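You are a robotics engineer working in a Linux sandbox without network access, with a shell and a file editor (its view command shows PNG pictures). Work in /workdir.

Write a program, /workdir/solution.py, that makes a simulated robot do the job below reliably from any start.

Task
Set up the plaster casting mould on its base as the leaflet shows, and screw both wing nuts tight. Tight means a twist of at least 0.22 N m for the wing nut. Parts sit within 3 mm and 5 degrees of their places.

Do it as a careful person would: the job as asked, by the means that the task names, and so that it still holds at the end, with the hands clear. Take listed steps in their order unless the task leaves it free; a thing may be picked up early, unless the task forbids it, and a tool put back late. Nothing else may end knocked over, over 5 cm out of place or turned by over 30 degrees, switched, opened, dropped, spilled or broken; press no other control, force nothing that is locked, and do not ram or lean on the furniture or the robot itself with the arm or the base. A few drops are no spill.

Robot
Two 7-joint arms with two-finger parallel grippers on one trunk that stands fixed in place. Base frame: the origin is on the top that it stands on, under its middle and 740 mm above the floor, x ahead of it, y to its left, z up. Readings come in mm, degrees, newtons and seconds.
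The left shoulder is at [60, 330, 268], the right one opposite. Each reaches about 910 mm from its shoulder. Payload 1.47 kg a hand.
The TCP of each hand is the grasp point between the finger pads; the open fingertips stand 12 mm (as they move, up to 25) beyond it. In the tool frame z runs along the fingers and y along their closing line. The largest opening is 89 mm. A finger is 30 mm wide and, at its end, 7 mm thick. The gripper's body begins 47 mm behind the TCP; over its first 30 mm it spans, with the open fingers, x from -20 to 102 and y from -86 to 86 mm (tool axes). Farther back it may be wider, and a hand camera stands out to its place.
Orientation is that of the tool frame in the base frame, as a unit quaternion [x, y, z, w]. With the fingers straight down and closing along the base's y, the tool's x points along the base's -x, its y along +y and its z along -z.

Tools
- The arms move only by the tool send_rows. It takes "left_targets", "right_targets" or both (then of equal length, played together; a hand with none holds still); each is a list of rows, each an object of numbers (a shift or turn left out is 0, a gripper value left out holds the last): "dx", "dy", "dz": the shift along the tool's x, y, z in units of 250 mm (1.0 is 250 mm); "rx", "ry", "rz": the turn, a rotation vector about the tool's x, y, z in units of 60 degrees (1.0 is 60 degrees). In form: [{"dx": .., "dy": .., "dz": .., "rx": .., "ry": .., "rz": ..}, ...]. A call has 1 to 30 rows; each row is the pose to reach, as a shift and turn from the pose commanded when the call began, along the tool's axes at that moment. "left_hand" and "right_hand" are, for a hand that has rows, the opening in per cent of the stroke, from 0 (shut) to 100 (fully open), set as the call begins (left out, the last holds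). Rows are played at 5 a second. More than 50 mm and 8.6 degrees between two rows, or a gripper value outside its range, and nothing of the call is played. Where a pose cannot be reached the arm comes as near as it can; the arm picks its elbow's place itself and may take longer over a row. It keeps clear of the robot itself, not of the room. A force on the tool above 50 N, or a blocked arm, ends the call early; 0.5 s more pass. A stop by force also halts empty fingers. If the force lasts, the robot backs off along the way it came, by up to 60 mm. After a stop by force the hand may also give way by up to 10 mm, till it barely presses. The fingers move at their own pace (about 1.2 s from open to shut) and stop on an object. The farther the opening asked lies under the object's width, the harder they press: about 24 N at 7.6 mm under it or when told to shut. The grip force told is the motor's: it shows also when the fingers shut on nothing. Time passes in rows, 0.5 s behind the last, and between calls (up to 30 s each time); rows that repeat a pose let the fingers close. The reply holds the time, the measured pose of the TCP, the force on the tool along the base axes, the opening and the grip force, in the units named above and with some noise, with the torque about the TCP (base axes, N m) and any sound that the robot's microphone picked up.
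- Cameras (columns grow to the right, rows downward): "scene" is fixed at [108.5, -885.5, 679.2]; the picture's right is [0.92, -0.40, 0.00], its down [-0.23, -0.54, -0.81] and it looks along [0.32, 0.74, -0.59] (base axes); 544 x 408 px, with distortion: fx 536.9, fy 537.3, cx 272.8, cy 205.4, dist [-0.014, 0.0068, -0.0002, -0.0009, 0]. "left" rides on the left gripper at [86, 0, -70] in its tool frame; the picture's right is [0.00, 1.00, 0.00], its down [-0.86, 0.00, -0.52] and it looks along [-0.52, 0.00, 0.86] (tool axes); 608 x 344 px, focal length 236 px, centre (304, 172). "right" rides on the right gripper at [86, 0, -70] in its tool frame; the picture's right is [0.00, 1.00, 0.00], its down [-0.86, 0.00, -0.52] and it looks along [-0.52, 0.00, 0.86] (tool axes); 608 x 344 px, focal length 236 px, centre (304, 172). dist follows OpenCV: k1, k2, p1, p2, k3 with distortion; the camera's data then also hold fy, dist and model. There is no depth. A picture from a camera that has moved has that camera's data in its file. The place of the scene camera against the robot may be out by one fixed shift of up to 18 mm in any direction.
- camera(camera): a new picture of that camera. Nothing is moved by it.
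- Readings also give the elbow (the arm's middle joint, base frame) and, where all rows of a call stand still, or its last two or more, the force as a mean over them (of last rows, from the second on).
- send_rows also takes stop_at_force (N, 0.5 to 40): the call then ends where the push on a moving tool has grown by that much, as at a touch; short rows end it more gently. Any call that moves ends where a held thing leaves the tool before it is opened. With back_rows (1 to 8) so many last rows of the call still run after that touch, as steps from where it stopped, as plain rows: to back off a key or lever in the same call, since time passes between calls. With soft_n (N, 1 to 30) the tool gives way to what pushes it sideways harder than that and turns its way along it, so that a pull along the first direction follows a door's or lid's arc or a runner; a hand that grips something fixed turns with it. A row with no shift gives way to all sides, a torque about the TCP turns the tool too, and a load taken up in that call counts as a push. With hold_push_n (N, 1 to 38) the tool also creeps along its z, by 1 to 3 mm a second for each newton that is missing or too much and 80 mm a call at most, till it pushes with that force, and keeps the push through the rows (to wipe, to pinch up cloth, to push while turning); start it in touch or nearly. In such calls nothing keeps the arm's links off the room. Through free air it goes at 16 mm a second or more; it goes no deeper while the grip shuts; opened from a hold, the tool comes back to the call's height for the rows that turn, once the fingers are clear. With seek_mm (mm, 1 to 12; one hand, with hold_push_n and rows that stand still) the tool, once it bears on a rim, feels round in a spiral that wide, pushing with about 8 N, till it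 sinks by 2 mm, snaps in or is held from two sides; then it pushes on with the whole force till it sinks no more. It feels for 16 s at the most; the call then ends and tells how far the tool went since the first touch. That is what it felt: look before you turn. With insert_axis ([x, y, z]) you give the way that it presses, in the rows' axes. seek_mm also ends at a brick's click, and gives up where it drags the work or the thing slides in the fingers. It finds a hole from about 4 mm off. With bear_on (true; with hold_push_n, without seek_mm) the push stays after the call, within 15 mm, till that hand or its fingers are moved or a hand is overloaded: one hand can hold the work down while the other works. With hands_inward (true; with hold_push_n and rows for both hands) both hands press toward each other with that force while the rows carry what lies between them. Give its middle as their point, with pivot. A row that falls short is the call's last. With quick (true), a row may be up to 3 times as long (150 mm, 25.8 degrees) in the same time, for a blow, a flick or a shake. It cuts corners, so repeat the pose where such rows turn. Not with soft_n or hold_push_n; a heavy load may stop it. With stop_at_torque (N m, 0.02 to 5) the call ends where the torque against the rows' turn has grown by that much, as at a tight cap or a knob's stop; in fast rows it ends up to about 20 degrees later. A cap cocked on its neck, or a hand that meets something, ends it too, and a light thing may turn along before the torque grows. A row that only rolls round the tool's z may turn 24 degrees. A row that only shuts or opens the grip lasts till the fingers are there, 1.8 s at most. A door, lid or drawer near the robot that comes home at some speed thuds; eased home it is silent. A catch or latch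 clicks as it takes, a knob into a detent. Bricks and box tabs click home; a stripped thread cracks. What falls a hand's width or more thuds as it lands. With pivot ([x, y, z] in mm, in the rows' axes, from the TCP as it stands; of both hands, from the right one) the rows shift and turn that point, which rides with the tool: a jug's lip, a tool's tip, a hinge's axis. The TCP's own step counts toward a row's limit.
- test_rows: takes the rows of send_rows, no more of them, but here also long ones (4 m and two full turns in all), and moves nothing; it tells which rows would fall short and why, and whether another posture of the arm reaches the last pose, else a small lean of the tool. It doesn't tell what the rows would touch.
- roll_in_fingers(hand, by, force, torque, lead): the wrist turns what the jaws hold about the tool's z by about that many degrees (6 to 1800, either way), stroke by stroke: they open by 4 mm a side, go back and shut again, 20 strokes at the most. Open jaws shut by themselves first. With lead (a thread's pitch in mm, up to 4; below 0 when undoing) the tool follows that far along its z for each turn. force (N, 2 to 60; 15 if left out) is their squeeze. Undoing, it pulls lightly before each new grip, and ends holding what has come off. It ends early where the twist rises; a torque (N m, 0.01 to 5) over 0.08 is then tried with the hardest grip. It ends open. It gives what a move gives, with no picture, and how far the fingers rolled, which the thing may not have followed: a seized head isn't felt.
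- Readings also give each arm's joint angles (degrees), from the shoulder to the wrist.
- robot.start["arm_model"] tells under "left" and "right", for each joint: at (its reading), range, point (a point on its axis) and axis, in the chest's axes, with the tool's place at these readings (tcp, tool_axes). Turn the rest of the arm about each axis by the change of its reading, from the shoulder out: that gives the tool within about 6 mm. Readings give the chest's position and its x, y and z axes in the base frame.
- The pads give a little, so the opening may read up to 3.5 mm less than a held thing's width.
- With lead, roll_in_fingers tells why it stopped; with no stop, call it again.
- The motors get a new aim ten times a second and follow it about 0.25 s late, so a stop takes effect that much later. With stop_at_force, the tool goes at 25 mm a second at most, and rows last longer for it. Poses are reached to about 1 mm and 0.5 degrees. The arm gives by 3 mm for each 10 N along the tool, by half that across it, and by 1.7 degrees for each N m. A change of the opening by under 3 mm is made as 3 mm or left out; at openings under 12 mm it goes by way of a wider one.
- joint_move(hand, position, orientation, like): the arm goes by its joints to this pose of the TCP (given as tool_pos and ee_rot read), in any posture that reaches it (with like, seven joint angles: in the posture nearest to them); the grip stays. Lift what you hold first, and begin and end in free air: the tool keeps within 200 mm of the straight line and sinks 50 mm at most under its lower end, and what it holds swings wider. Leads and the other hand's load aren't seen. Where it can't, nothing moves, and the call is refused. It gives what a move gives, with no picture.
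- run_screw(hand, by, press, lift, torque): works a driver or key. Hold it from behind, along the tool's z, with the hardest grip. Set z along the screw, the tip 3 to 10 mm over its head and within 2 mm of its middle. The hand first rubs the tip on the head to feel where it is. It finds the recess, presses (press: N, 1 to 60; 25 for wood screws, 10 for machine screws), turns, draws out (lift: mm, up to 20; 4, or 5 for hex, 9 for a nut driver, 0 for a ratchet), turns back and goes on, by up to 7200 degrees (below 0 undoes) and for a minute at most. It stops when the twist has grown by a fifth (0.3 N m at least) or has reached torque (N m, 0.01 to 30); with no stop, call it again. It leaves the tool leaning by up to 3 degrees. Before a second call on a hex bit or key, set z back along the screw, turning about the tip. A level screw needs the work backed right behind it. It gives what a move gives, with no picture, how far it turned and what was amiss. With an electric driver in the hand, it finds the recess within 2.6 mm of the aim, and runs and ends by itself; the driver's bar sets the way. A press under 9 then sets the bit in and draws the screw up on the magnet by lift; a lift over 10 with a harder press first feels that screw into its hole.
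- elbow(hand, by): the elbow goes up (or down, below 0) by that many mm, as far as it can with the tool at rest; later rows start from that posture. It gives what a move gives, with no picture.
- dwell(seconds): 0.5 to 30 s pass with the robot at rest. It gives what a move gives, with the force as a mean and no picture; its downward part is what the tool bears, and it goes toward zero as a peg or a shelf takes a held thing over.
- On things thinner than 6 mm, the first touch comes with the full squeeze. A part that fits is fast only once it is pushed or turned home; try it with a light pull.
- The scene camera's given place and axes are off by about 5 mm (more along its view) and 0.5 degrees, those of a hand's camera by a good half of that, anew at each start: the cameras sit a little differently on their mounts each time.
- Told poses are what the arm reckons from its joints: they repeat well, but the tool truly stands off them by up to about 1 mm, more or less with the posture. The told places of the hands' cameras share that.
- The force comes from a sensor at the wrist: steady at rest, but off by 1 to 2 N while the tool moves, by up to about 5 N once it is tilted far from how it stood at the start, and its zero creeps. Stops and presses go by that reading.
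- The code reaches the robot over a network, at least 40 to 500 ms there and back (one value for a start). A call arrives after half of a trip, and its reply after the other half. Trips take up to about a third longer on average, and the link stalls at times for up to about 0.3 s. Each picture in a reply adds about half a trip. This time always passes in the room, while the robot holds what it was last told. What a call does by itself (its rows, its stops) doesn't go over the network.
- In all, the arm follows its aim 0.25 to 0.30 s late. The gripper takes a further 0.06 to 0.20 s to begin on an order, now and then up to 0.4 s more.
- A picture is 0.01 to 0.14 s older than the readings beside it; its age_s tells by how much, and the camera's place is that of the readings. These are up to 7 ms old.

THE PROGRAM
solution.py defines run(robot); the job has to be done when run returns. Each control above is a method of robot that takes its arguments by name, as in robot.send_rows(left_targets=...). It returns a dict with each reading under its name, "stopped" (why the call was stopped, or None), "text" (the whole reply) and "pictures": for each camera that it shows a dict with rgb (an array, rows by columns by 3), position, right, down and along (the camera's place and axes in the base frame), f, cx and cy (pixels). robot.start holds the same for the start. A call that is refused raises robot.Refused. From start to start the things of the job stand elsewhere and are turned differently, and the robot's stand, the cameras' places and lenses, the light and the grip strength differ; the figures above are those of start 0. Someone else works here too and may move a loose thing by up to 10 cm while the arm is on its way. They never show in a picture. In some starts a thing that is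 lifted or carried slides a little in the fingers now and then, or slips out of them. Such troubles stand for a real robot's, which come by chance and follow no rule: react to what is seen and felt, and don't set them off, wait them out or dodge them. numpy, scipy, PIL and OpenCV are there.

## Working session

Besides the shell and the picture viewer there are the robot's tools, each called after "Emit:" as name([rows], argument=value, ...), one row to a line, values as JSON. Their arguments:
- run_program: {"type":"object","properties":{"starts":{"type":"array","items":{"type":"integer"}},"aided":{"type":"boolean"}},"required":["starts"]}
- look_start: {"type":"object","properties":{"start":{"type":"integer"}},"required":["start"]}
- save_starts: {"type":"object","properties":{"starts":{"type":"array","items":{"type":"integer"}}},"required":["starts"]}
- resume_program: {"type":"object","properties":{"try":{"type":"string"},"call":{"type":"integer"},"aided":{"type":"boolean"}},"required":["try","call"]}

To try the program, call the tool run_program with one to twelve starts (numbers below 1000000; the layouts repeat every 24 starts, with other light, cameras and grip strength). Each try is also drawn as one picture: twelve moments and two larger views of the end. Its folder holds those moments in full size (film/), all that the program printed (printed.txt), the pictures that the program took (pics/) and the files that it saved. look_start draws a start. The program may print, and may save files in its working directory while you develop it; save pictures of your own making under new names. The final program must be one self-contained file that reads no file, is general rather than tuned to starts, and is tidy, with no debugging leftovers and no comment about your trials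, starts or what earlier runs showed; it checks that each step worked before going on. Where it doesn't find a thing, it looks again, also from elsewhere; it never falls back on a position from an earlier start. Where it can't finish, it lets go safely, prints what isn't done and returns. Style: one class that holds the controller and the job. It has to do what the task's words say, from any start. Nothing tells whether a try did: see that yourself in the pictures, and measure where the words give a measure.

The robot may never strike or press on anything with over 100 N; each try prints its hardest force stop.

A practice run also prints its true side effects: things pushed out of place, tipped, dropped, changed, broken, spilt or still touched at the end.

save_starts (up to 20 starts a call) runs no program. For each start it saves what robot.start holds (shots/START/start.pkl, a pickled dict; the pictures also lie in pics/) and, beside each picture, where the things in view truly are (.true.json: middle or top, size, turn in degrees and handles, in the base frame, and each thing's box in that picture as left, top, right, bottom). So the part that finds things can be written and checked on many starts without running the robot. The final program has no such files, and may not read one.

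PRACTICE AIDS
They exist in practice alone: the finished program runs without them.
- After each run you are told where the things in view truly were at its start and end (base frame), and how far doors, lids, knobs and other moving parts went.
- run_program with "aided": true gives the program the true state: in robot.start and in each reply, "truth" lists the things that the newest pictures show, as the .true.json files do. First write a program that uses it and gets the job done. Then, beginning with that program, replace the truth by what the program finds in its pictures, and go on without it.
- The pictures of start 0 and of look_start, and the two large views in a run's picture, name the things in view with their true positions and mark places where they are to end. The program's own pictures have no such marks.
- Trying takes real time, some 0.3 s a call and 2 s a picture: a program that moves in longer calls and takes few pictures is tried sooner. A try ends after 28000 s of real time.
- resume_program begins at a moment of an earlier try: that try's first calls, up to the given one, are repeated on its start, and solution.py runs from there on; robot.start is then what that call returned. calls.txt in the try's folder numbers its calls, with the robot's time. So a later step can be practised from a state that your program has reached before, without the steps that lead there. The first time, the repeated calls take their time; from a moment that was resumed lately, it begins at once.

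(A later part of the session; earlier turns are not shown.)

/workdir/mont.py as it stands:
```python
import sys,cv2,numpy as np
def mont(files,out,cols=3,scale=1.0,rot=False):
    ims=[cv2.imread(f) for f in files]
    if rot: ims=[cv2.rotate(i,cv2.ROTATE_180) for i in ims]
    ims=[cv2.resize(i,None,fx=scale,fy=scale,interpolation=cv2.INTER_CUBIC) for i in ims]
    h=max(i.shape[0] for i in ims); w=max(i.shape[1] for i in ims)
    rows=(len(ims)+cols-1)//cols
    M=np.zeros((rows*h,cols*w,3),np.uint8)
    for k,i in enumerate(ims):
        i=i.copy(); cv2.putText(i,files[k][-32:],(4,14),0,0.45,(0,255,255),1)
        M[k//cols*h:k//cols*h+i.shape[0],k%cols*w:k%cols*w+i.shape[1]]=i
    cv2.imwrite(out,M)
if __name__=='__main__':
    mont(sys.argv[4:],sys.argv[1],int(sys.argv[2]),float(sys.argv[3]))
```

View /workdir/v/a.png

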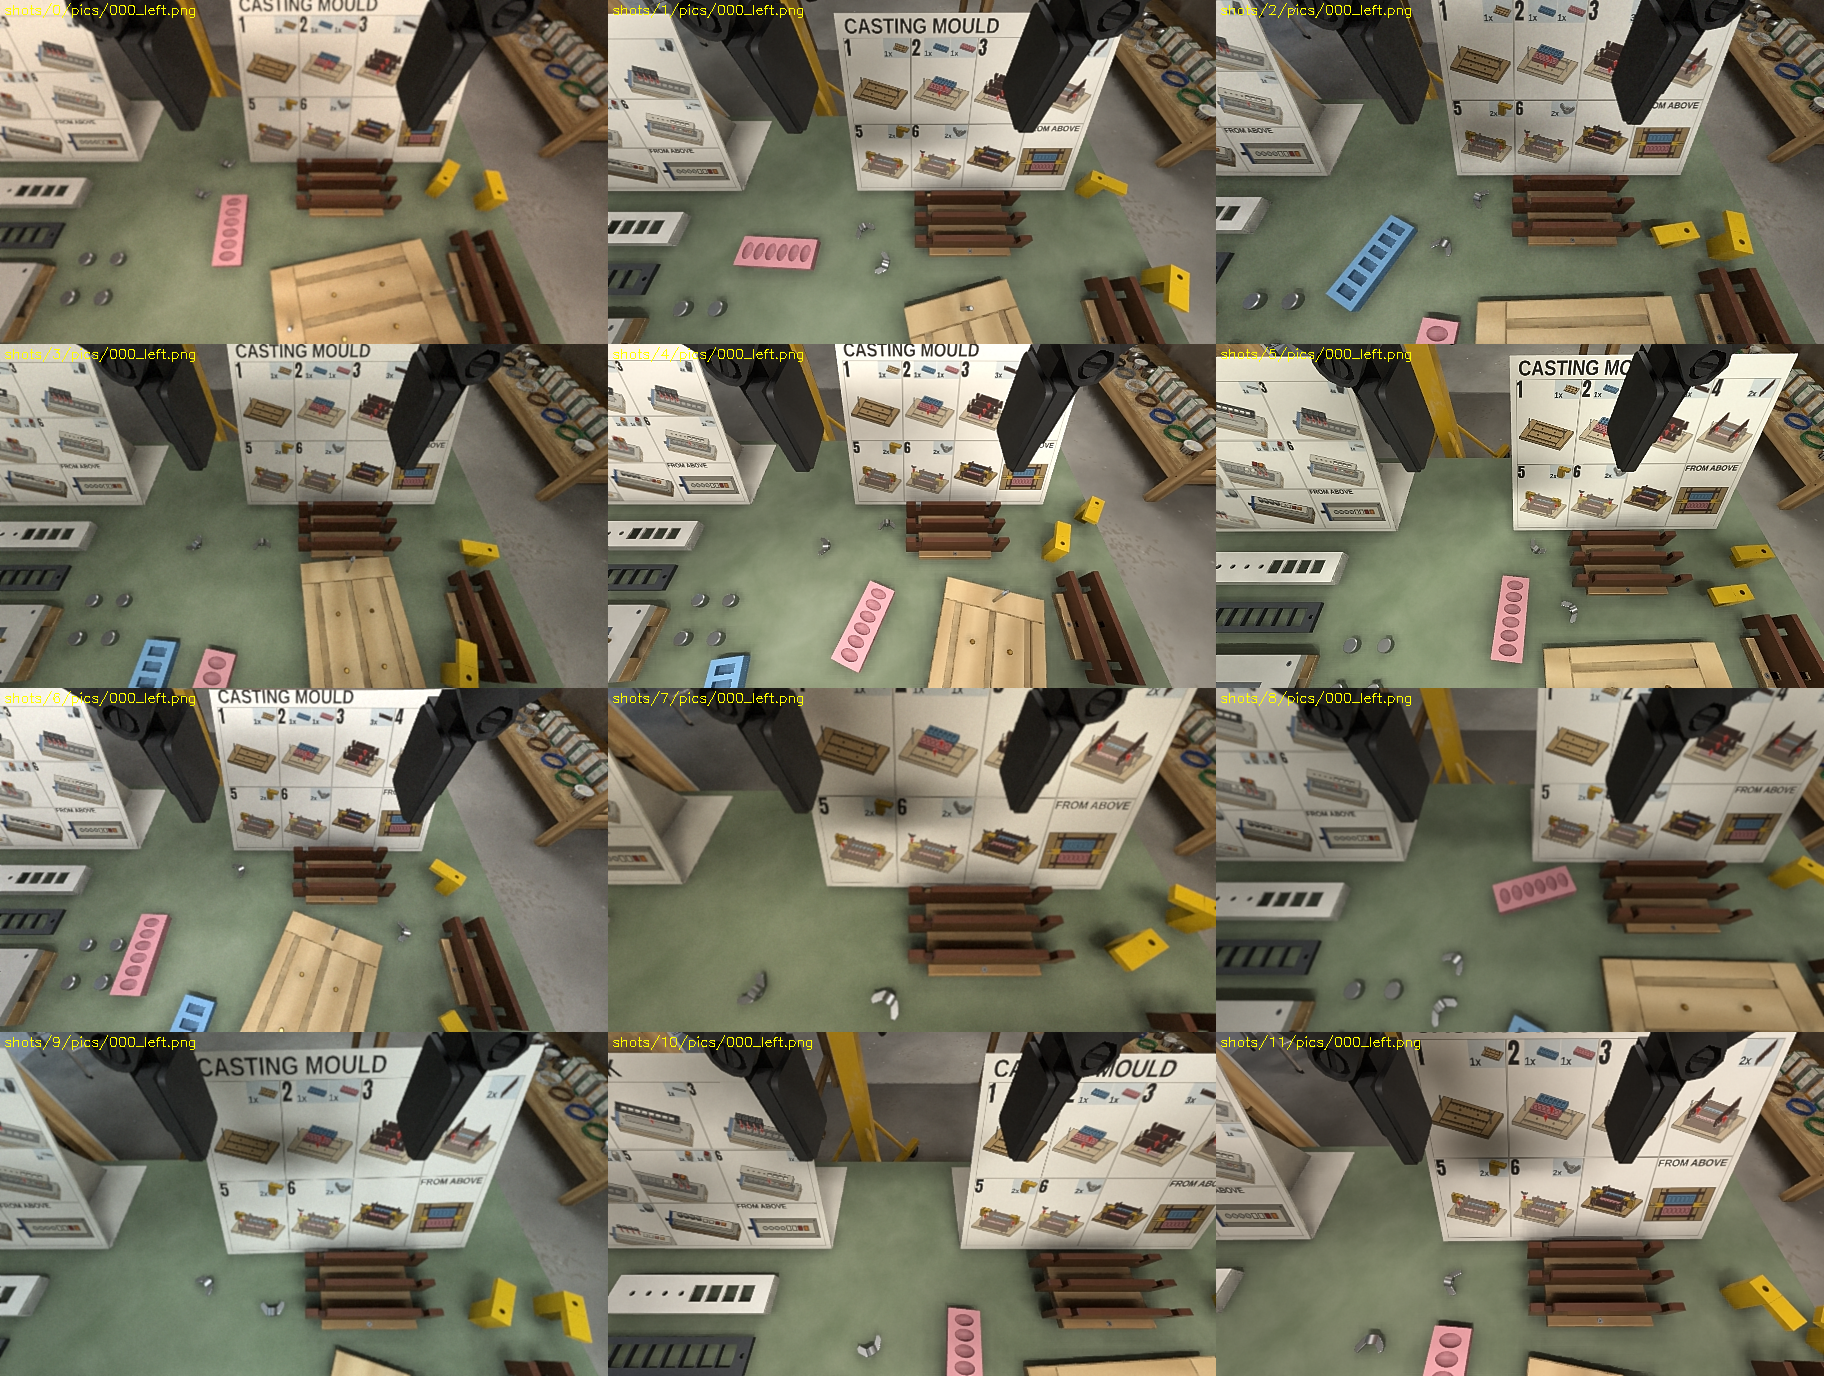

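View /workdir/v/b.png

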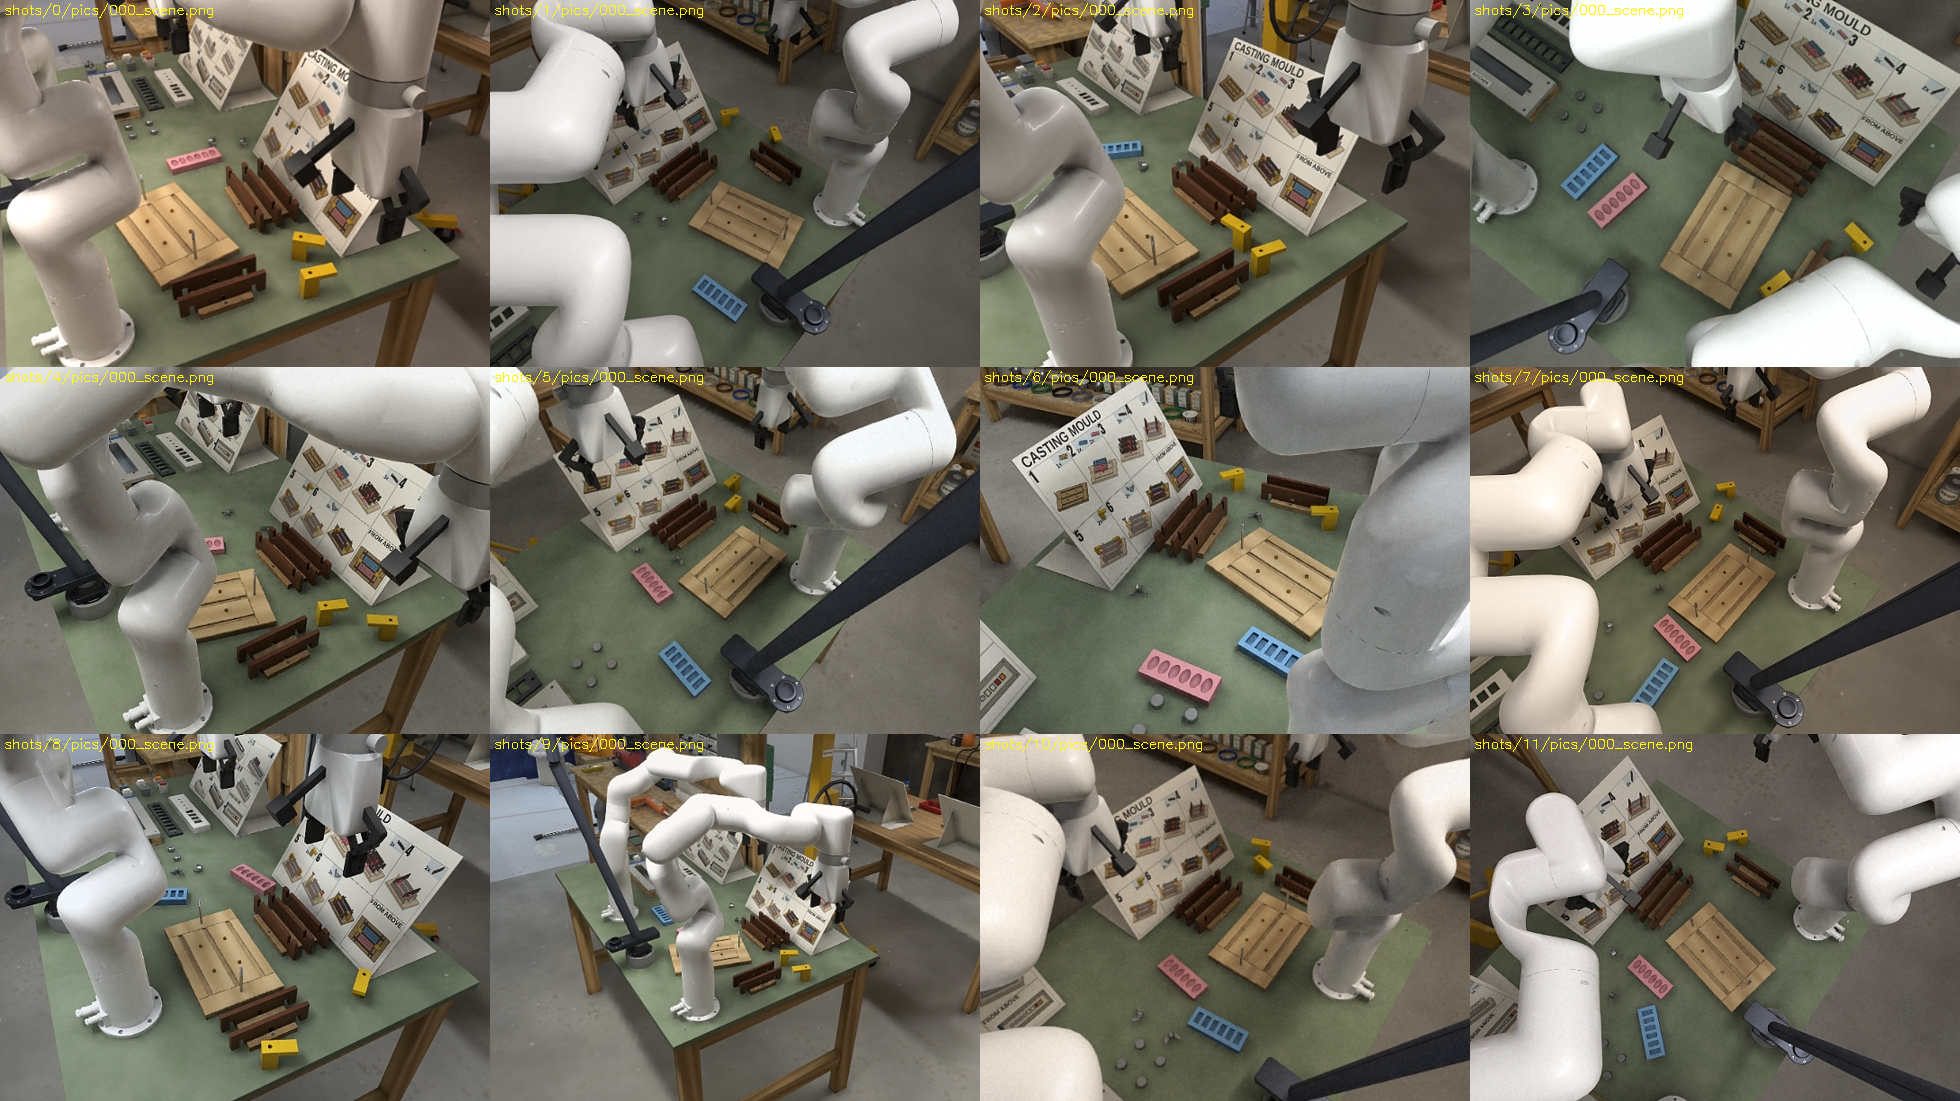

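```bash
cd /workdir; cat > lib0.py <<'E'
import numpy as np, cv2, pickle, json
from scipy.spatial.transform import Rotation as Rot

def down(yaw):
    """fingers down; yaw 0: tool x = -base x"""
    return Rot.from_euler('z', yaw, degrees=True).as_matrix() @ np.diag([-1., 1, -1])

CAM_P = np.array([86., 0, -70])
CAM_R = np.array([[0, 1, 0], [-0.8557, 0, -0.5175], [-0.5175, 0, 0.8557]]).T

class Base:
    def __init__(s, robot):
        s.r = robot; s.last = robot.start
        s.cmd = {h: s.pose(h) for h in ('left', 'right')}
        s.n = 0
    def pose(s, h):
        return np.array(s.last[h + '_tool_pos'], float), Rot.from_quat(s.last[h + '_ee_rot']).as_matrix()
    def rows(s, h, p, R, step=45, ang=8):
        p0, R0 = s.cmd[h]
        d = R0.T @ (np.asarray(p, float) - p0); rv = Rot.from_matrix(R0.T @ R).as_rotvec(degrees=True)
        n = int(max(1, np.ceil(np.linalg.norm(d) / step), np.ceil(np.linalg.norm(rv) / ang)))
        return [dict(zip(('dx', 'dy', 'dz', 'rx', 'ry', 'rz'), map(float, list(d * k / n / 250) + list(rv * k / n / 60)))) for k in range(1, n + 1)]
    def go(s, h, p, R, grip=None, step=45, ang=8, **kw):
        rows = s.rows(h, p, R, step, ang)
        a = {h + '_targets': rows}
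        if grip is not None: a[h + '_hand'] = grip
        s.last = s.r.send_rows(**a, **kw)
        s.cmd[h] = (np.asarray(p, float), R)
        pm, Rm = s.pose(h)
        print('go', h, np.round(p, 1), 'err', np.round(pm - p, 1), round(np.degrees(Rot.from_matrix(Rm.T @ R).magnitude()), 2), s.last['stopped'], s.last['t'], s.last[h + '_joint angles'], list(s.last.get('pictures', {})))
        return s.last
    def snap(s, h, name):
        r = s.r.camera(camera=h)
        pic = r['pictures'][h]
        pickle.dump({'pic': pic, 'r': {k: v for k, v in r.items() if k != 'pictures'}}, open(name + '.pkl', 'wb'))
        return pic
    def look(s, h, target, direction, dist, xhint):
        a = np.array(direction, float); a /= np.linalg.norm(a)
        dn = np.array(xhint, float); dn -= a * (dn @ a); dn /= np.linalg.norm(dn)
        C = np.array([np.cross(dn, a), dn, a]).T
        R = C @ CAM_R.T
        R = Rot.from_matrix(R).as_matrix()
        return np.array(target) - a * dist - R @ CAM_P, R
E
cat lib0.py > solution.py; cat >> solution.py <<'E'

def run(robot):
    b = Base(robot)
    h='left'
    r=b.go(h,[380,-120,330],down(0))
    print(r['text'])
    print({k:v for k,v in r.items() if k not in('text','pictures')})
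    b.snap(h,'a0')
    # leaflet: plane from x=527,z=0 up to about x=690,z=265
    n=np.array([0.85,0,-0.52]); up=np.array([0.52,0,0.85])
    k=0
    for s in (215,95):
        for y in (30,-75,-180,-280):
            t=np.array([527,y,0])+up*(s+25)
            p,R=b.look(h,t,n,150,up)
            b.go(h,p,R); b.snap(h,'l%d'%k); k+=1
E
```

```text
(no output)
```

```bash
cd /workdir; python3 - <<'E'
import pickle,numpy as np
# triangulate leaflet top using start 1 left picture: leaflet corners
st=pickle.load(open('shots/1/start.pkl','rb'))
p=st['pictures']['left']
def ray(p,u,v): return p['along']+p['right']*(u-p['cx'])/p['f']+p['down']*(v-p['cy'])/p['f']
# top-left corner in the picture approx (382,331), y = -115+210
for u,v in ((382,331),(359,154)):
    r=ray(p,u,v); t=(95-p['position'][1])/r[1]; print(p['position']+t*r)
E
```

```text
[668.07246083  95.         269.05932313]
[517.85688308  95.          15.20740951]
```

```bash
cd /workdir; sed -i 's/n=np.array(\[0.85,0,-0.52\]); up=np.array(\[0.52,0,0.85\])/n=np.array([0.866,0,-0.5]); up=np.array([0.5,0,0.866])/; s/for s in (215,95)/for s in (170,50)/' solution.py; tail -15 solution.py
```

```text
def run(robot):
    b = Base(robot)
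    h='left'
    r=b.go(h,[380,-120,330],down(0))
    print(r['text'])
    print({k:v for k,v in r.items() if k not in('text','pictures')})
    b.snap(h,'a0')
    # leaflet: plane from x=527,z=0 up to about x=690,z=265
    n=np.array([0.866,0,-0.5]); up=np.array([0.5,0,0.866])
    k=0
    for s in (170,50):
        for y in (30,-75,-180,-280):
            t=np.array([527,y,0])+up*(s+25)
            p,R=b.look(h,t,n,150,up)
            b.go(h,p,R); b.snap(h,'l%d'%k); k+=1
```

Emit:
run_program(starts=[1], aided=true)

```text
start 1: the program ran to its end; ended at 18 s after 18 calls; force stops 0; side effects: none; picture: runs/004_start1/film.png
truly, at the start (base frame, mm): mould base middle [209.0, -118.0, 44.0], turned 14.0 degrees; pink bead mould middle [404.0, 217.0, 10.0], turned -93.0 degrees; blue dentil mould middle [116.0, 84.0, 10.0], turned -173.0 degrees; long board middle [417.0, -115.0, 31.0], turned -90.0 degrees; long board middle [457.0, -115.0, 31.0], turned -90.0 degrees; long board middle [497.0, -115.0, 31.0], turned -90.0 degrees; end board middle [280.0, -304.0, 28.0], turned 0.0 degrees; clamp block middle [345.0, -404.0, 27.0], turned 148.0 degrees; end board middle [280.0, -346.0, 28.0], turned 0.0 degrees; clamp block middle [520.0, -378.0, 27.0], turned -121.0 degrees; wing nut middle [445.0, 72.0, 8.0], turned -58.0 degrees; wing nut middle [387.0, 34.0, 8.0], turned 163.0 degrees; mould leaflet middle [624.0, -115.0, 133.0], turned -90.0 degrees
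truly, at the end (base frame, mm): mould base middle [209.0, -118.0, 44.0], turned 14.0 degrees; pink bead mould middle [404.0, 217.0, 10.0], turned -93.0 degrees; blue dentil mould middle [116.0, 84.0, 10.0], turned -173.0 degrees; long board middle [417.0, -115.0, 31.0], turned -90.0 degrees; long board middle [457.0, -115.0, 31.0], turned -90.0 degrees; long board middle [497.0, -115.0, 31.0], turned -90.0 degrees; end board middle [280.0, -304.0, 28.0], turned 0.0 degrees; clamp block middle [345.0, -404.0, 27.0], turned 148.0 degrees; end board middle [280.0, -346.0, 28.0], turned 0.0 degrees; clamp block middle [520.0, -378.0, 27.0], turned -121.0 degrees; mould leaflet middle [624.0, -115.0, 133.0], turned -90.0 degrees
size': [130.0, 48.0, 19.0], 'yaw': -93.0, 'tilt': 0, 'foot_top_z': [0.0, 19.0]}, {'name': 'blue dentil mould', 'centre': [116.0, 84.0, 10.0], 'size': [130.0, 48.0, 19.0], 'yaw': -173.0, 'tilt': 0, 'foot_top_z': [0.0, 19.0]}, {'name': 'long board', 'centre': [417.0, -115.0, 31.0], 'size': [190.0, 9.0, 49.0], 'yaw': -90.0, 'tilt': 0, 'foot_top_z': [6.0, 55.0]}, {'name': 'long board', 'centre': [457.0, -115.0, 31.0], 'size': [190.0, 9.0, 49.0], 'yaw': -90.0, 'tilt': 0, 'foot_top_z': [6.0, 55.0]}, {'name': 'long board', 'centre': [497.0, -115.0, 31.0], 'size': [190.0, 9.0, 49.0], 'yaw': -90.0, 'tilt': 0, 'foot_top_z': [6.0, 55.0]}, {'name': 'end board', 'centre': [280.0, -304.0, 28.0], 'size': [160.0, 9.0, 44.0], 'yaw': 0.0, 'tilt': 0, 'foot_top_z': [6.0, 50.0]}, {'name': 'clamp block', 'centre': [345.0, -404.0, 27.0], 'size': [60.0, 24.0, 54.0], 'yaw': 148.0, 'tilt': 0, 'foot_top_z': [0.0, 54.0]}, {'name': 'end board', 'centre': [280.0, -346.0, 28.0], 'size': [160.0, 9.0, 44.0], 'yaw': 0.0, 'tilt': 0, 'foot_top_z': [6.0, 50.0]}, {'name': 'clamp block',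 'centre': [520.0, -378.0, 27.0], 'size': [60.0, 24.0, 54.0], 'yaw': -121.0, 'tilt': 0, 'foot_top_z': [0.0, 54.0]}, {'name': 'wing nut', 'centre': [445.0, 72.0, 8.0], 'size': [36.0, 16.0, 20.0], 'yaw': -58.0, 'tilt': 90, 'foot_top_z': [0.0, 16.0]}, {'name': 'wing nut', 'centre': [387.0, 34.0, 8.0], 'size': [36.0, 16.0, 20.0], 'yaw': 163.0, 'tilt': 90, 'foot_top_z': [0.0, 16.0]}, {'name': 'mould leaflet', 'centre': [624.0, -115.0, 133.0], 'size': [420.0, 193.0, 265.0], 'yaw': -90.0, 'tilt': 0, 'foot_top_z': [0.0, 265.0]}]}
go left [603.7  30.  224. ] err [-0.3  0.1  0.3] 0.29 None 3.9 [31.5, 14.2, 0.7, 108.7, -26.4, 35.2, -129.1] []
go left [603.7 -75.  224. ] err [0.5 0.1 0.2] 0.17 None 5.6 [40.9, 26.5, 0.3, 90.4, -27.2, 44.2, -122.2] []
go left [ 603.7 -180.   224. ] err [-0.3  0.  -0.3] 0.23 None 7.6 [47.5, 44.1, 2.0, 61.9, -27.1, 57.2, -119.8] []
go left [ 603.7 -280.   224. ] err [ 0.  49.  -0.2] 0.17 None 9.3 [51.9, 67.3, 1.5, 21.1, -24.6, 74.3, -124.7] []
go left [543.7  30.  120.1] err [-0.4 48.8 -0. ] 0.23 None 12.4 [34.3, 12.0, -6.7, 130.0, -43.9, 16.8, -112.1] []
go left [543.7 -75.  120.1] err [-0.4 49.2 -0.6] 0.29 None 14.2 [43.4, 21.4, -4.5, 115.4, -39.4, 26.0, -107.2] []
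go left [ 543.7 -180.   120.1] err [ 0.1 49.1 -0.8] 0.29 None 16.1 [48.4, 33.8, -0.4, 95.2, -36.2, 36.8, -105.1] []
go left [ 543.7 -280.   120.1] err [ 0.2 49.   0.1] 0.26 None 17.9 [53.4, 50.4, 2.3, 66.9, -33.0, 50.2, -106.7] []
```

```bash
cd /workdir; ls runs/004_start1 runs/004_start1/*/; head -c 1800 runs/004_start1/printed.txt; cat runs/004_start1/calls.txt | cut -c1-250; python3 -c "
from mont import *
import glob
f=sorted(glob.glob('runs/004_start1/pics/*left.png'))
print(f)
mont(f[-8:-4],'v/a.png',2,1.6,True)
mont(f[-4:],'v/b.png',2,1.6,True)
"
```

```text
runs/004_start1:
a0.pkl
calls.txt
film
film.png
l0.pkl
l1.pkl
l2.pkl
l3.pkl
l4.pkl
l5.pkl
l6.pkl
l7.pkl
pics
printed.txt
solution.py

runs/004_start1/film/:
00_0s.png
01_0s.png
02_6s.png
03_6s.png
04_6s.png
05_12s.png
06_12s.png
07_18s.png
08_18s.png
09_18s.png
10_18s.png
11_18s.png

runs/004_start1/pics/:
000_left.json
000_left.png
000_right.json
000_right.png
000_scene.json
000_scene.png
002_left.json
002_left.png
004_left.json
004_left.png
007_left.json
007_left.png
009_left.json
009_left.png
011_left.json
011_left.png
014_left.json
014_left.png
016_left.json
016_left.png
018_left.json
018_left.png
021_left.json
021_left.png
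go left [ 380 -120  330] err [ 0.2 -0.5  0.5] 0.11 None 1.3 [44.8, 15.6, 12.1, 80.7, -3.3, 84.0, -123.3] []
t: 1.3
left_tool_pos: [380.2, -120.5, 330.5]
left_ee_rot: [0.0, 1.0, 0.001, 0.0]
left_wrist_force: [0.1, -0.1, -0.1]
left_wrist_torque: [0.01, 0.02, 0.0]
left_finger_gap: 89.0
left_gripper_force: 0.1
left_joint angles: [44.8, 15.6, 12.1, 80.7, -3.3, 84.0, -123.3]
left_elbow: [143.0, 232.0, 536.1]
right_tool_pos: [414.7, -497.2, 281.1]
right_ee_rot: [0.0, 1.0, 0.0, 0.0]
right_wrist_force: [0.1, 0.0, 0.1]
right_wrist_torque: [-0.01, 0.02, 0.0]
right_finger_gap: 89.0
right_gripper_force: 0.0
right_joint angles: [-66.9, -21.1, 36.1, 124.8, 12.8, 72.8, 143.4]
right_elbow: [63.0, -257.2, 557.1]
left joints allow a turn about the tool's z of: [50.0, -300.0]
chest position: [0.1, 0.1, 268.1]
chest axes: [[1.0, 0.0, 0.0], [0.0, 1.0, 0.0], [0.0, 0.0, 1.0]]
{'stopped': None, 't': 1.3, 'left_tool_pos': [380.2, -120.5, 330.5], 'left_ee_rot': [0.0, 1.0, 0.001, 0.0], 'left_wrist_force': [0.1, -0.1, -0.1], 'left_wrist_torque': [0.01, 0.02, 0.0], 'left_finger_gap': 89.0, 'left_gripper_force': 0.1, 'left_joint angles': [44.8, 15.6, 12.1, 80.7, -3.3, 84.0, -123.3], 'left_elbow': [143.0, 232.0, 536.1], 'right_tool_pos': [414.7, -497.2, 281.1], 'right_ee_rot': [0.0, 1.0, 0.0, 0.0], 'right_wrist_force': [0.1, 0.0, 0.1], 'right_wrist_torque': [-0.01, 0.02, 0.0], 'right_finger_gap': 89.0, 'right_gripper_force': 0.0, 'right_joint angles': [-66.9, -21.1, 36.1, 124.8, 12.8, 72.8, 143.4], 'right_elbow': [63.0, -257.2, 557.1], "left joints allow a turn about the tool's z of": [50.0, -300.0], 'chest position': [0.1, 0.1, 268.1], 'chest axes': [[1.0, 0.0, 0.0], [0.0, 1.0, 0.0], [0.0, 0.0, 1.0]], 'truth': [{'name': 'mould base', 'centre': [209.0, -118.0, 44.0], 'size': [270.0, 170.0, 88.0], 'yaw1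 1.3 s send_rows
2 1.5 s camera
3 3.9 s send_rows
4 4.1 s camera
5 5.6 s send_rows
6 5.9 s camera
7 7.6 s send_rows
8 7.9 s camera
9 9.3 s send_rows
10 9.6 s camera
11 12.4 s send_rows
12 12.7 s camera
13 14.2 s send_rows
14 14.5 s camera
15 16.1 s send_rows
16 16.3 s camera
17 17.9 s send_rows
18 18.2 s camera
['runs/004_start1/pics/000_left.png', 'runs/004_start1/pics/002_left.png', 'runs/004_start1/pics/004_left.png', 'runs/004_start1/pics/007_left.png', 'runs/004_start1/pics/009_left.png', 'runs/004_start1/pics/011_left.png', 'runs/004_start1/pics/014_left.png', 'runs/004_start1/pics/016_left.png', 'runs/004_start1/pics/018_left.png', 'runs/004_start1/pics/021_left.png']
```

View /workdir/v/a.png

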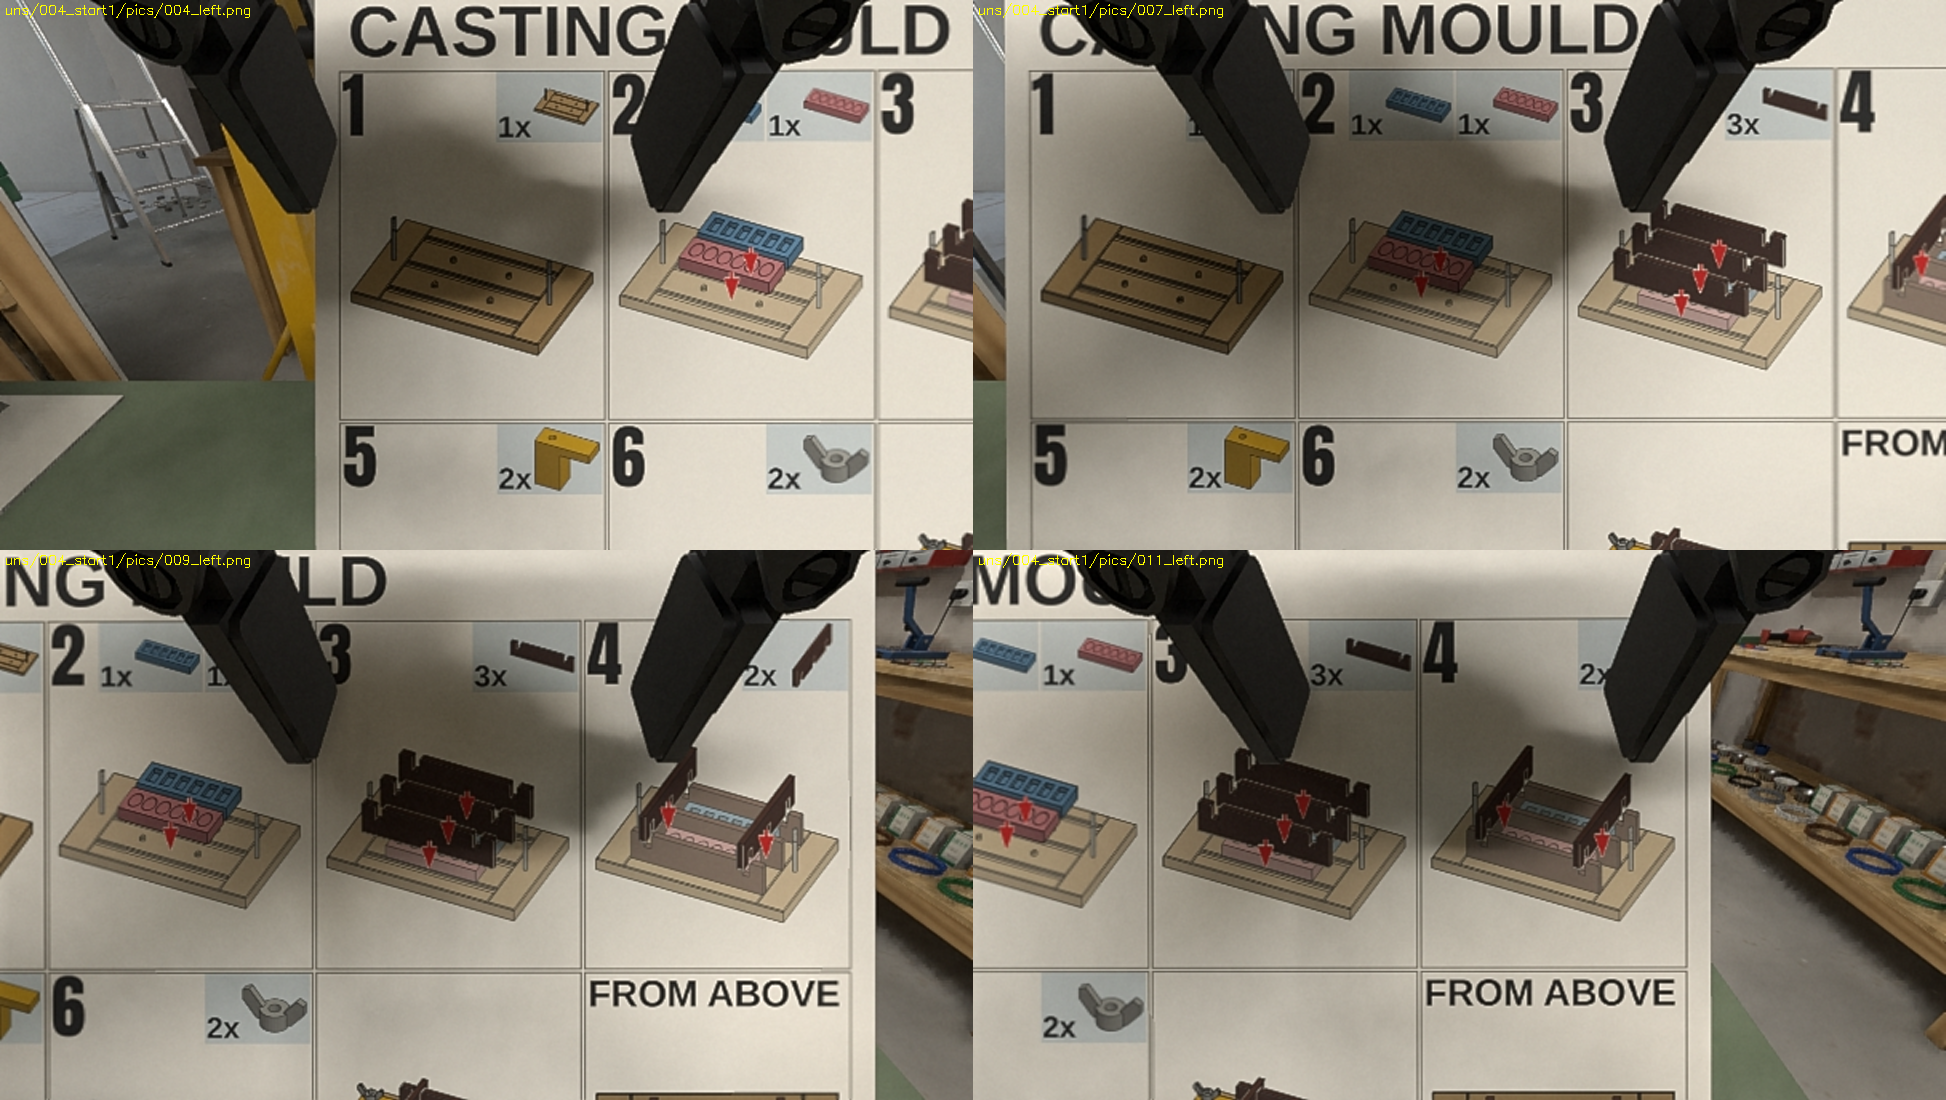

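View /workdir/v/b.png

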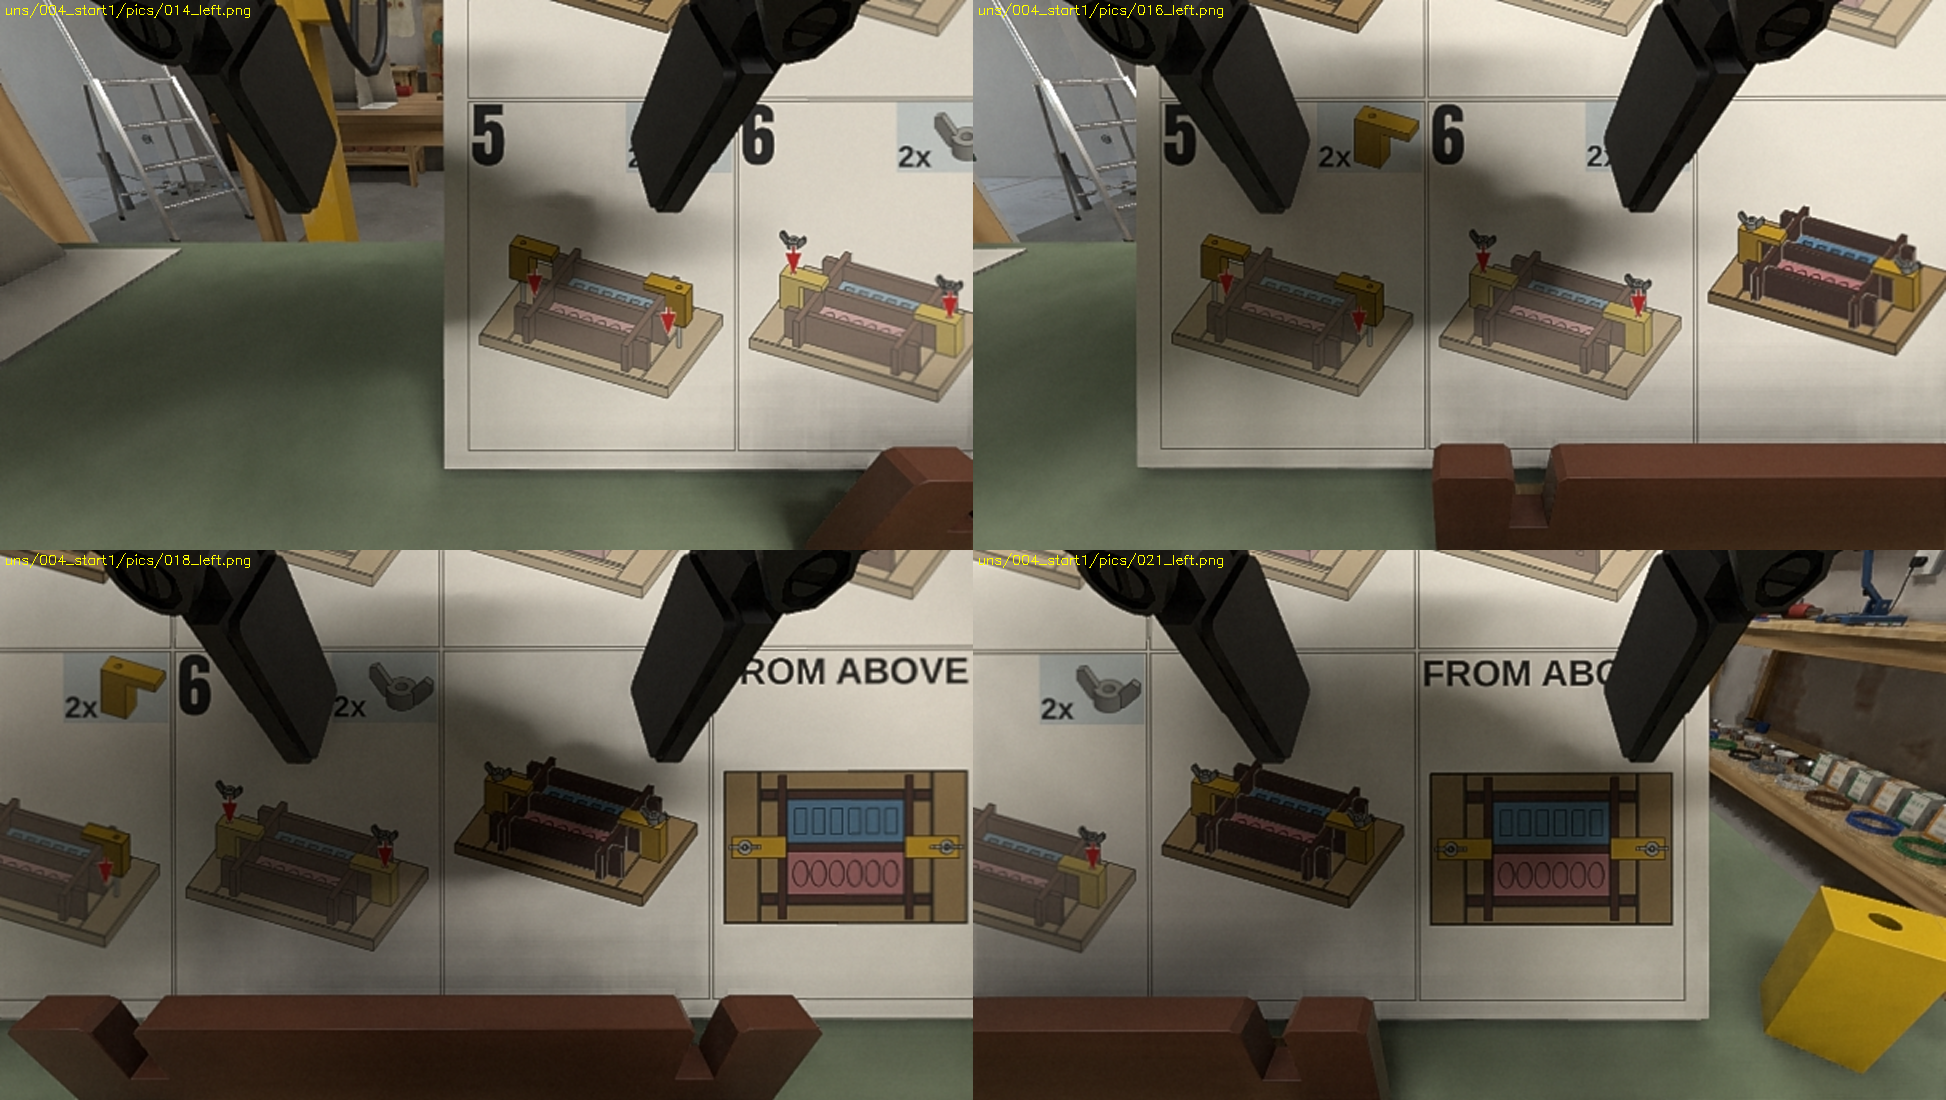

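View /workdir/runs/004_start1/film.png

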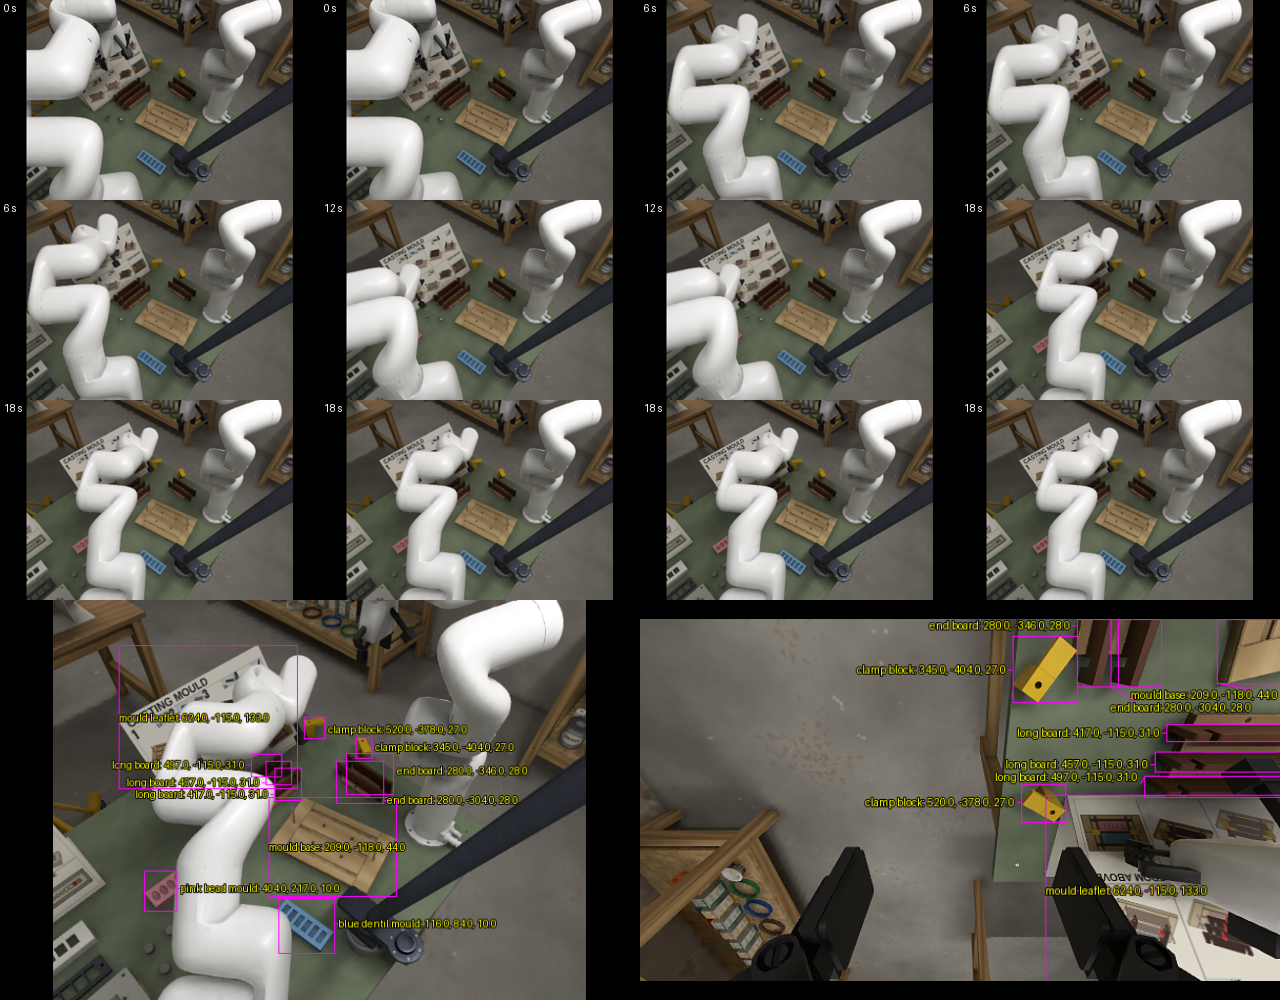

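```bash
cd /workdir; python3 - <<'E'
s=open('lib0.py').read()
s=s.replace("""        pm, Rm = s.pose(h)
""","""        pm, Rm = s.pose(h)
        if np.linalg.norm(pm-p)>3 or Rot.from_matrix(Rm.T @ R).magnitude()>0.03: s.cmd[h]=(pm,Rm); print(s.last['text'][-400:])
""")
open('lib0.py','w').write(s)
E
cat lib0.py > solution.py; cat >> solution.py <<'E'

def run(robot):
    b = Base(robot)
    h='left'
    def view(h,name,t,dist,az,el=90):
        # az: direction toward picture bottom (fingers), el: elevation of view
        a=np.array([np.cos(np.radians(az)),np.sin(np.radians(az)),0])
        d=a*np.cos(np.radians(el))+np.array([0,0,-np.sin(np.radians(el))])
        dn=a*np.sin(np.radians(el))+np.array([0,0,np.cos(np.radians(el))])
        p,R=b.look(h,t,d,dist,dn)
        b.go(h,p,R); b.snap(h,name)
    # start 2
    view(h,'base0',[239,-112,12],260,0,75)
    view(h,'base1',[239,-112,12],190,0,75)
    view(h,'base2',[239,-30,12],190,0,75)
    view(h,'base3',[239,-190,12],190,0,75)
    view(h,'base4',[239,-60,12],190,-80,60)
    view(h,'pink',[234,81,12],170,-80,75)
    view(h,'blue',[376,188,12],170,-80,75)
    view(h,'nut0',[410,90,8],150,0,75)
    view(h,'nut1',[400,80,8],150,-80,60)
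    view(h,'nut2',[480,38,8],160,-40,75)
    view(h,'long0',[457,-60,30],200,-80,60)
    b.go(h,[350,150,300],down(0))
    h='right'
    b.go(h,[400,-400,300],down(0))
    view(h,'long1',[440,-115,30],200,0,60)
    view(h,'long2',[457,-170,30],200,85,60)
    view(h,'end0',[280,-330,30],190,85,60)
    view(h,'end1',[280,-330,30],190,85,85)
    view(h,'cl0',[409,-348,30],170,85,60)
    view(h,'cl1',[409,-300,30],170,0,60)
    view(h,'cl2',[409,-300,30],170,0,85)
E
```

```text
(no output)
```

Emit:
run_program(starts=[2])

```text
start 2: the program ran to its end; ended at 48 s after 38 calls; force stops 0; side effects: none; picture: runs/005_start2/film.png
truly, at the start (base frame, mm): mould base middle [239.0, -112.0, 44.0], turned -88.0 degrees; pink bead mould middle [234.0, 81.0, 10.0], turned -7.0 degrees; blue dentil mould middle [376.0, 188.0, 10.0], turned -27.0 degrees; long board middle [417.0, -115.0, 31.0], turned -90.0 degrees; long board middle [457.0, -115.0, 31.0], turned -90.0 degrees; long board middle [497.0, -115.0, 31.0], turned -90.0 degrees; end board middle [280.0, -304.0, 28.0], turned 0.0 degrees; clamp block middle [407.0, -257.0, 27.0], turned 99.0 degrees; end board middle [280.0, -346.0, 28.0], turned 0.0 degrees; clamp block middle [409.0, -348.0, 27.0], turned -13.0 degrees; wing nut middle [397.0, 90.0, 8.0], turned -115.0 degrees; wing nut middle [480.0, 38.0, 8.0], turned -23.0 degrees; mould leaflet middle [626.0, -124.0, 133.0], turned -90.0 degrees
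truly, at the end (base frame, mm): mould base middle [239.0, -112.0, 44.0], turned -88.0 degrees; pink bead mould middle [234.0, 81.0, 10.0], turned -7.0 degrees; blue dentil mould middle [376.0, 188.0, 10.0], turned -27.0 degrees; long board middle [417.0, -115.0, 31.0], turned -90.0 degrees; long board middle [457.0, -115.0, 31.0], turned -90.0 degrees; long board middle [497.0, -115.0, 31.0], turned -90.0 degrees; end board middle [280.0, -304.0, 28.0], turned 0.0 degrees; clamp block middle [407.0, -257.0, 27.0], turned 99.0 degrees; end board middle [280.0, -346.0, 28.0], turned 0.0 degrees; clamp block middle [409.0, -348.0, 27.0], turned -13.0 degrees; wing nut middle [397.0, 90.0, 8.0], turned -115.0 degrees; wing nut middle [480.0, 38.0, 8.0], turned -23.0 degrees; mould leaflet middle [626.0, -124.0, 133.0], turned -90.0 degrees
go left [ 234.8 -112.   172. ] err [-0.  -0.2 -0.2] 0.37 None 1.9 [49.9, 10.2, 13.1, 113.9, 13.0, 64.3, -123.5] []
go left [ 252.9 -112.   104.4] err [ 0.1 -0.1  0.3] 0.29 None 3.4 [48.8, 17.5, 12.8, 116.1, 12.3, 55.4, -126.5] []
go left [252.9 -30.  104.4] err [-0.6  0.6 -0.2] 0.29 None 4.9 [43.8, 5.5, 12.1, 131.8, 15.1, 52.7, -134.3] []
go left [ 252.9 -190.   104.4] err [-0.   0.2 -0.5] 0.28 None 6.8 [53.8, 29.7, 12.5, 98.2, 9.8, 60.2, -120.4] []
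go left [237.2 -49.7 104.8] err [-0.7  0.6  0.5] 0.21 None 10.2 [-17.9, 18.3, 83.9, 135.7, -26.2, 46.3, -175.4] []
go left [237.3  62.2  85. ] err [0.2 0.8 0.2] 0.51 None 11.9 [-33.0, 37.0, 94.9, 141.6, -43.5, 68.8, -165.5] []
go left [379.3 169.2  85. ] err [0.5 0.8 0.1] 0.21 None 14.0 [-50.1, 72.9, 97.5, 134.6, -71.4, 99.2, -175.4] []
go left [434.3  90.   61.7] err [ 0.1 -0.3  0.2] 0.07 None 17.2 [-39.0, 72.6, 85.7, 114.6, -60.2, 84.1, -108.8] []
go left [401.7  70.6  66.2] err [-0.1  0.5  0. ] 0.42 None 20.4 [-41.7, 76.6, 92.5, 129.6, -78.2, 84.6, -172.3] []
go left [496.6  24.1  71.4] err [-0.2  0.4  0.5] 0.35 None 22.9 [-14.7, 73.1, 82.1, 88.2, -64.3, 96.8, -149.1] []
go left [454.3 -44.8 131.5] err [-0.5  0.1  0.5] 0.26 None 25.2 [-16.6, 72.7, 93.2, 100.7, -72.3, 91.2, -175.2] []
go left [350 150 300] err [0.4 0.4 0.4] 0.2 None 28.5 [-62.9, 63.1, 129.0, 126.2, -45.0, 100.7, -102.5] []
go right [ 400 -400  300] err [-0.4  0.3 -0.2] 0.16 None 30.1 [-46.6, -30.0, 27.8, 129.5, 13.7, 77.8, 155.0] []
go right [ 424.6 -115.   131.5] err [-0.3 -0.2 -0.7] 0.23 None 32.6 [-64.3, -46.7, 85.5, 130.1, 51.9, 67.7, 172.1] []
go right [ 455.7 -185.4  131.5] err [ 0.5  0.2 -0.1] 0.16 None 35.9 [-69.7, -24.4, 87.3, 133.5, 30.0, 52.3, 92.8] []
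go right [ 279.1 -340.4  122.8] err [-0.2  0.4 -0.1] 0.34 None 38.2 [-35.7, -56.9, 38.9, 171.1, 34.9, 63.4, 66.1] []
go right [ 282.6 -300.4  118.5] err [0.  0.1 0.2] 0.1 None 40.3 [-31.9, -60.2, 65.9, 163.5, 30.4, 65.7, 90.8] []
go right [ 409.  -348.4  105.5] err [0.5 0.4 0.5] 0.42 None 42.1 [-66.0, -24.2, 65.0, 149.5, 29.6, 45.6, 70.2] []
go right [ 408.6 -300.   105.5] err [-0.2  0.3  0.1] 0.25 None 45.4 [-72.6, -42.9, 76.6, 146.4, 49.9, 59.4, 147.1] []
go right [ 440.5 -300.    98.6] err [-0.2  0.   0.4] 0.19 None 47.4 [-110.0, -42.9, 104.1, 117.9, 36.1, 83.6, 153.5] []
```

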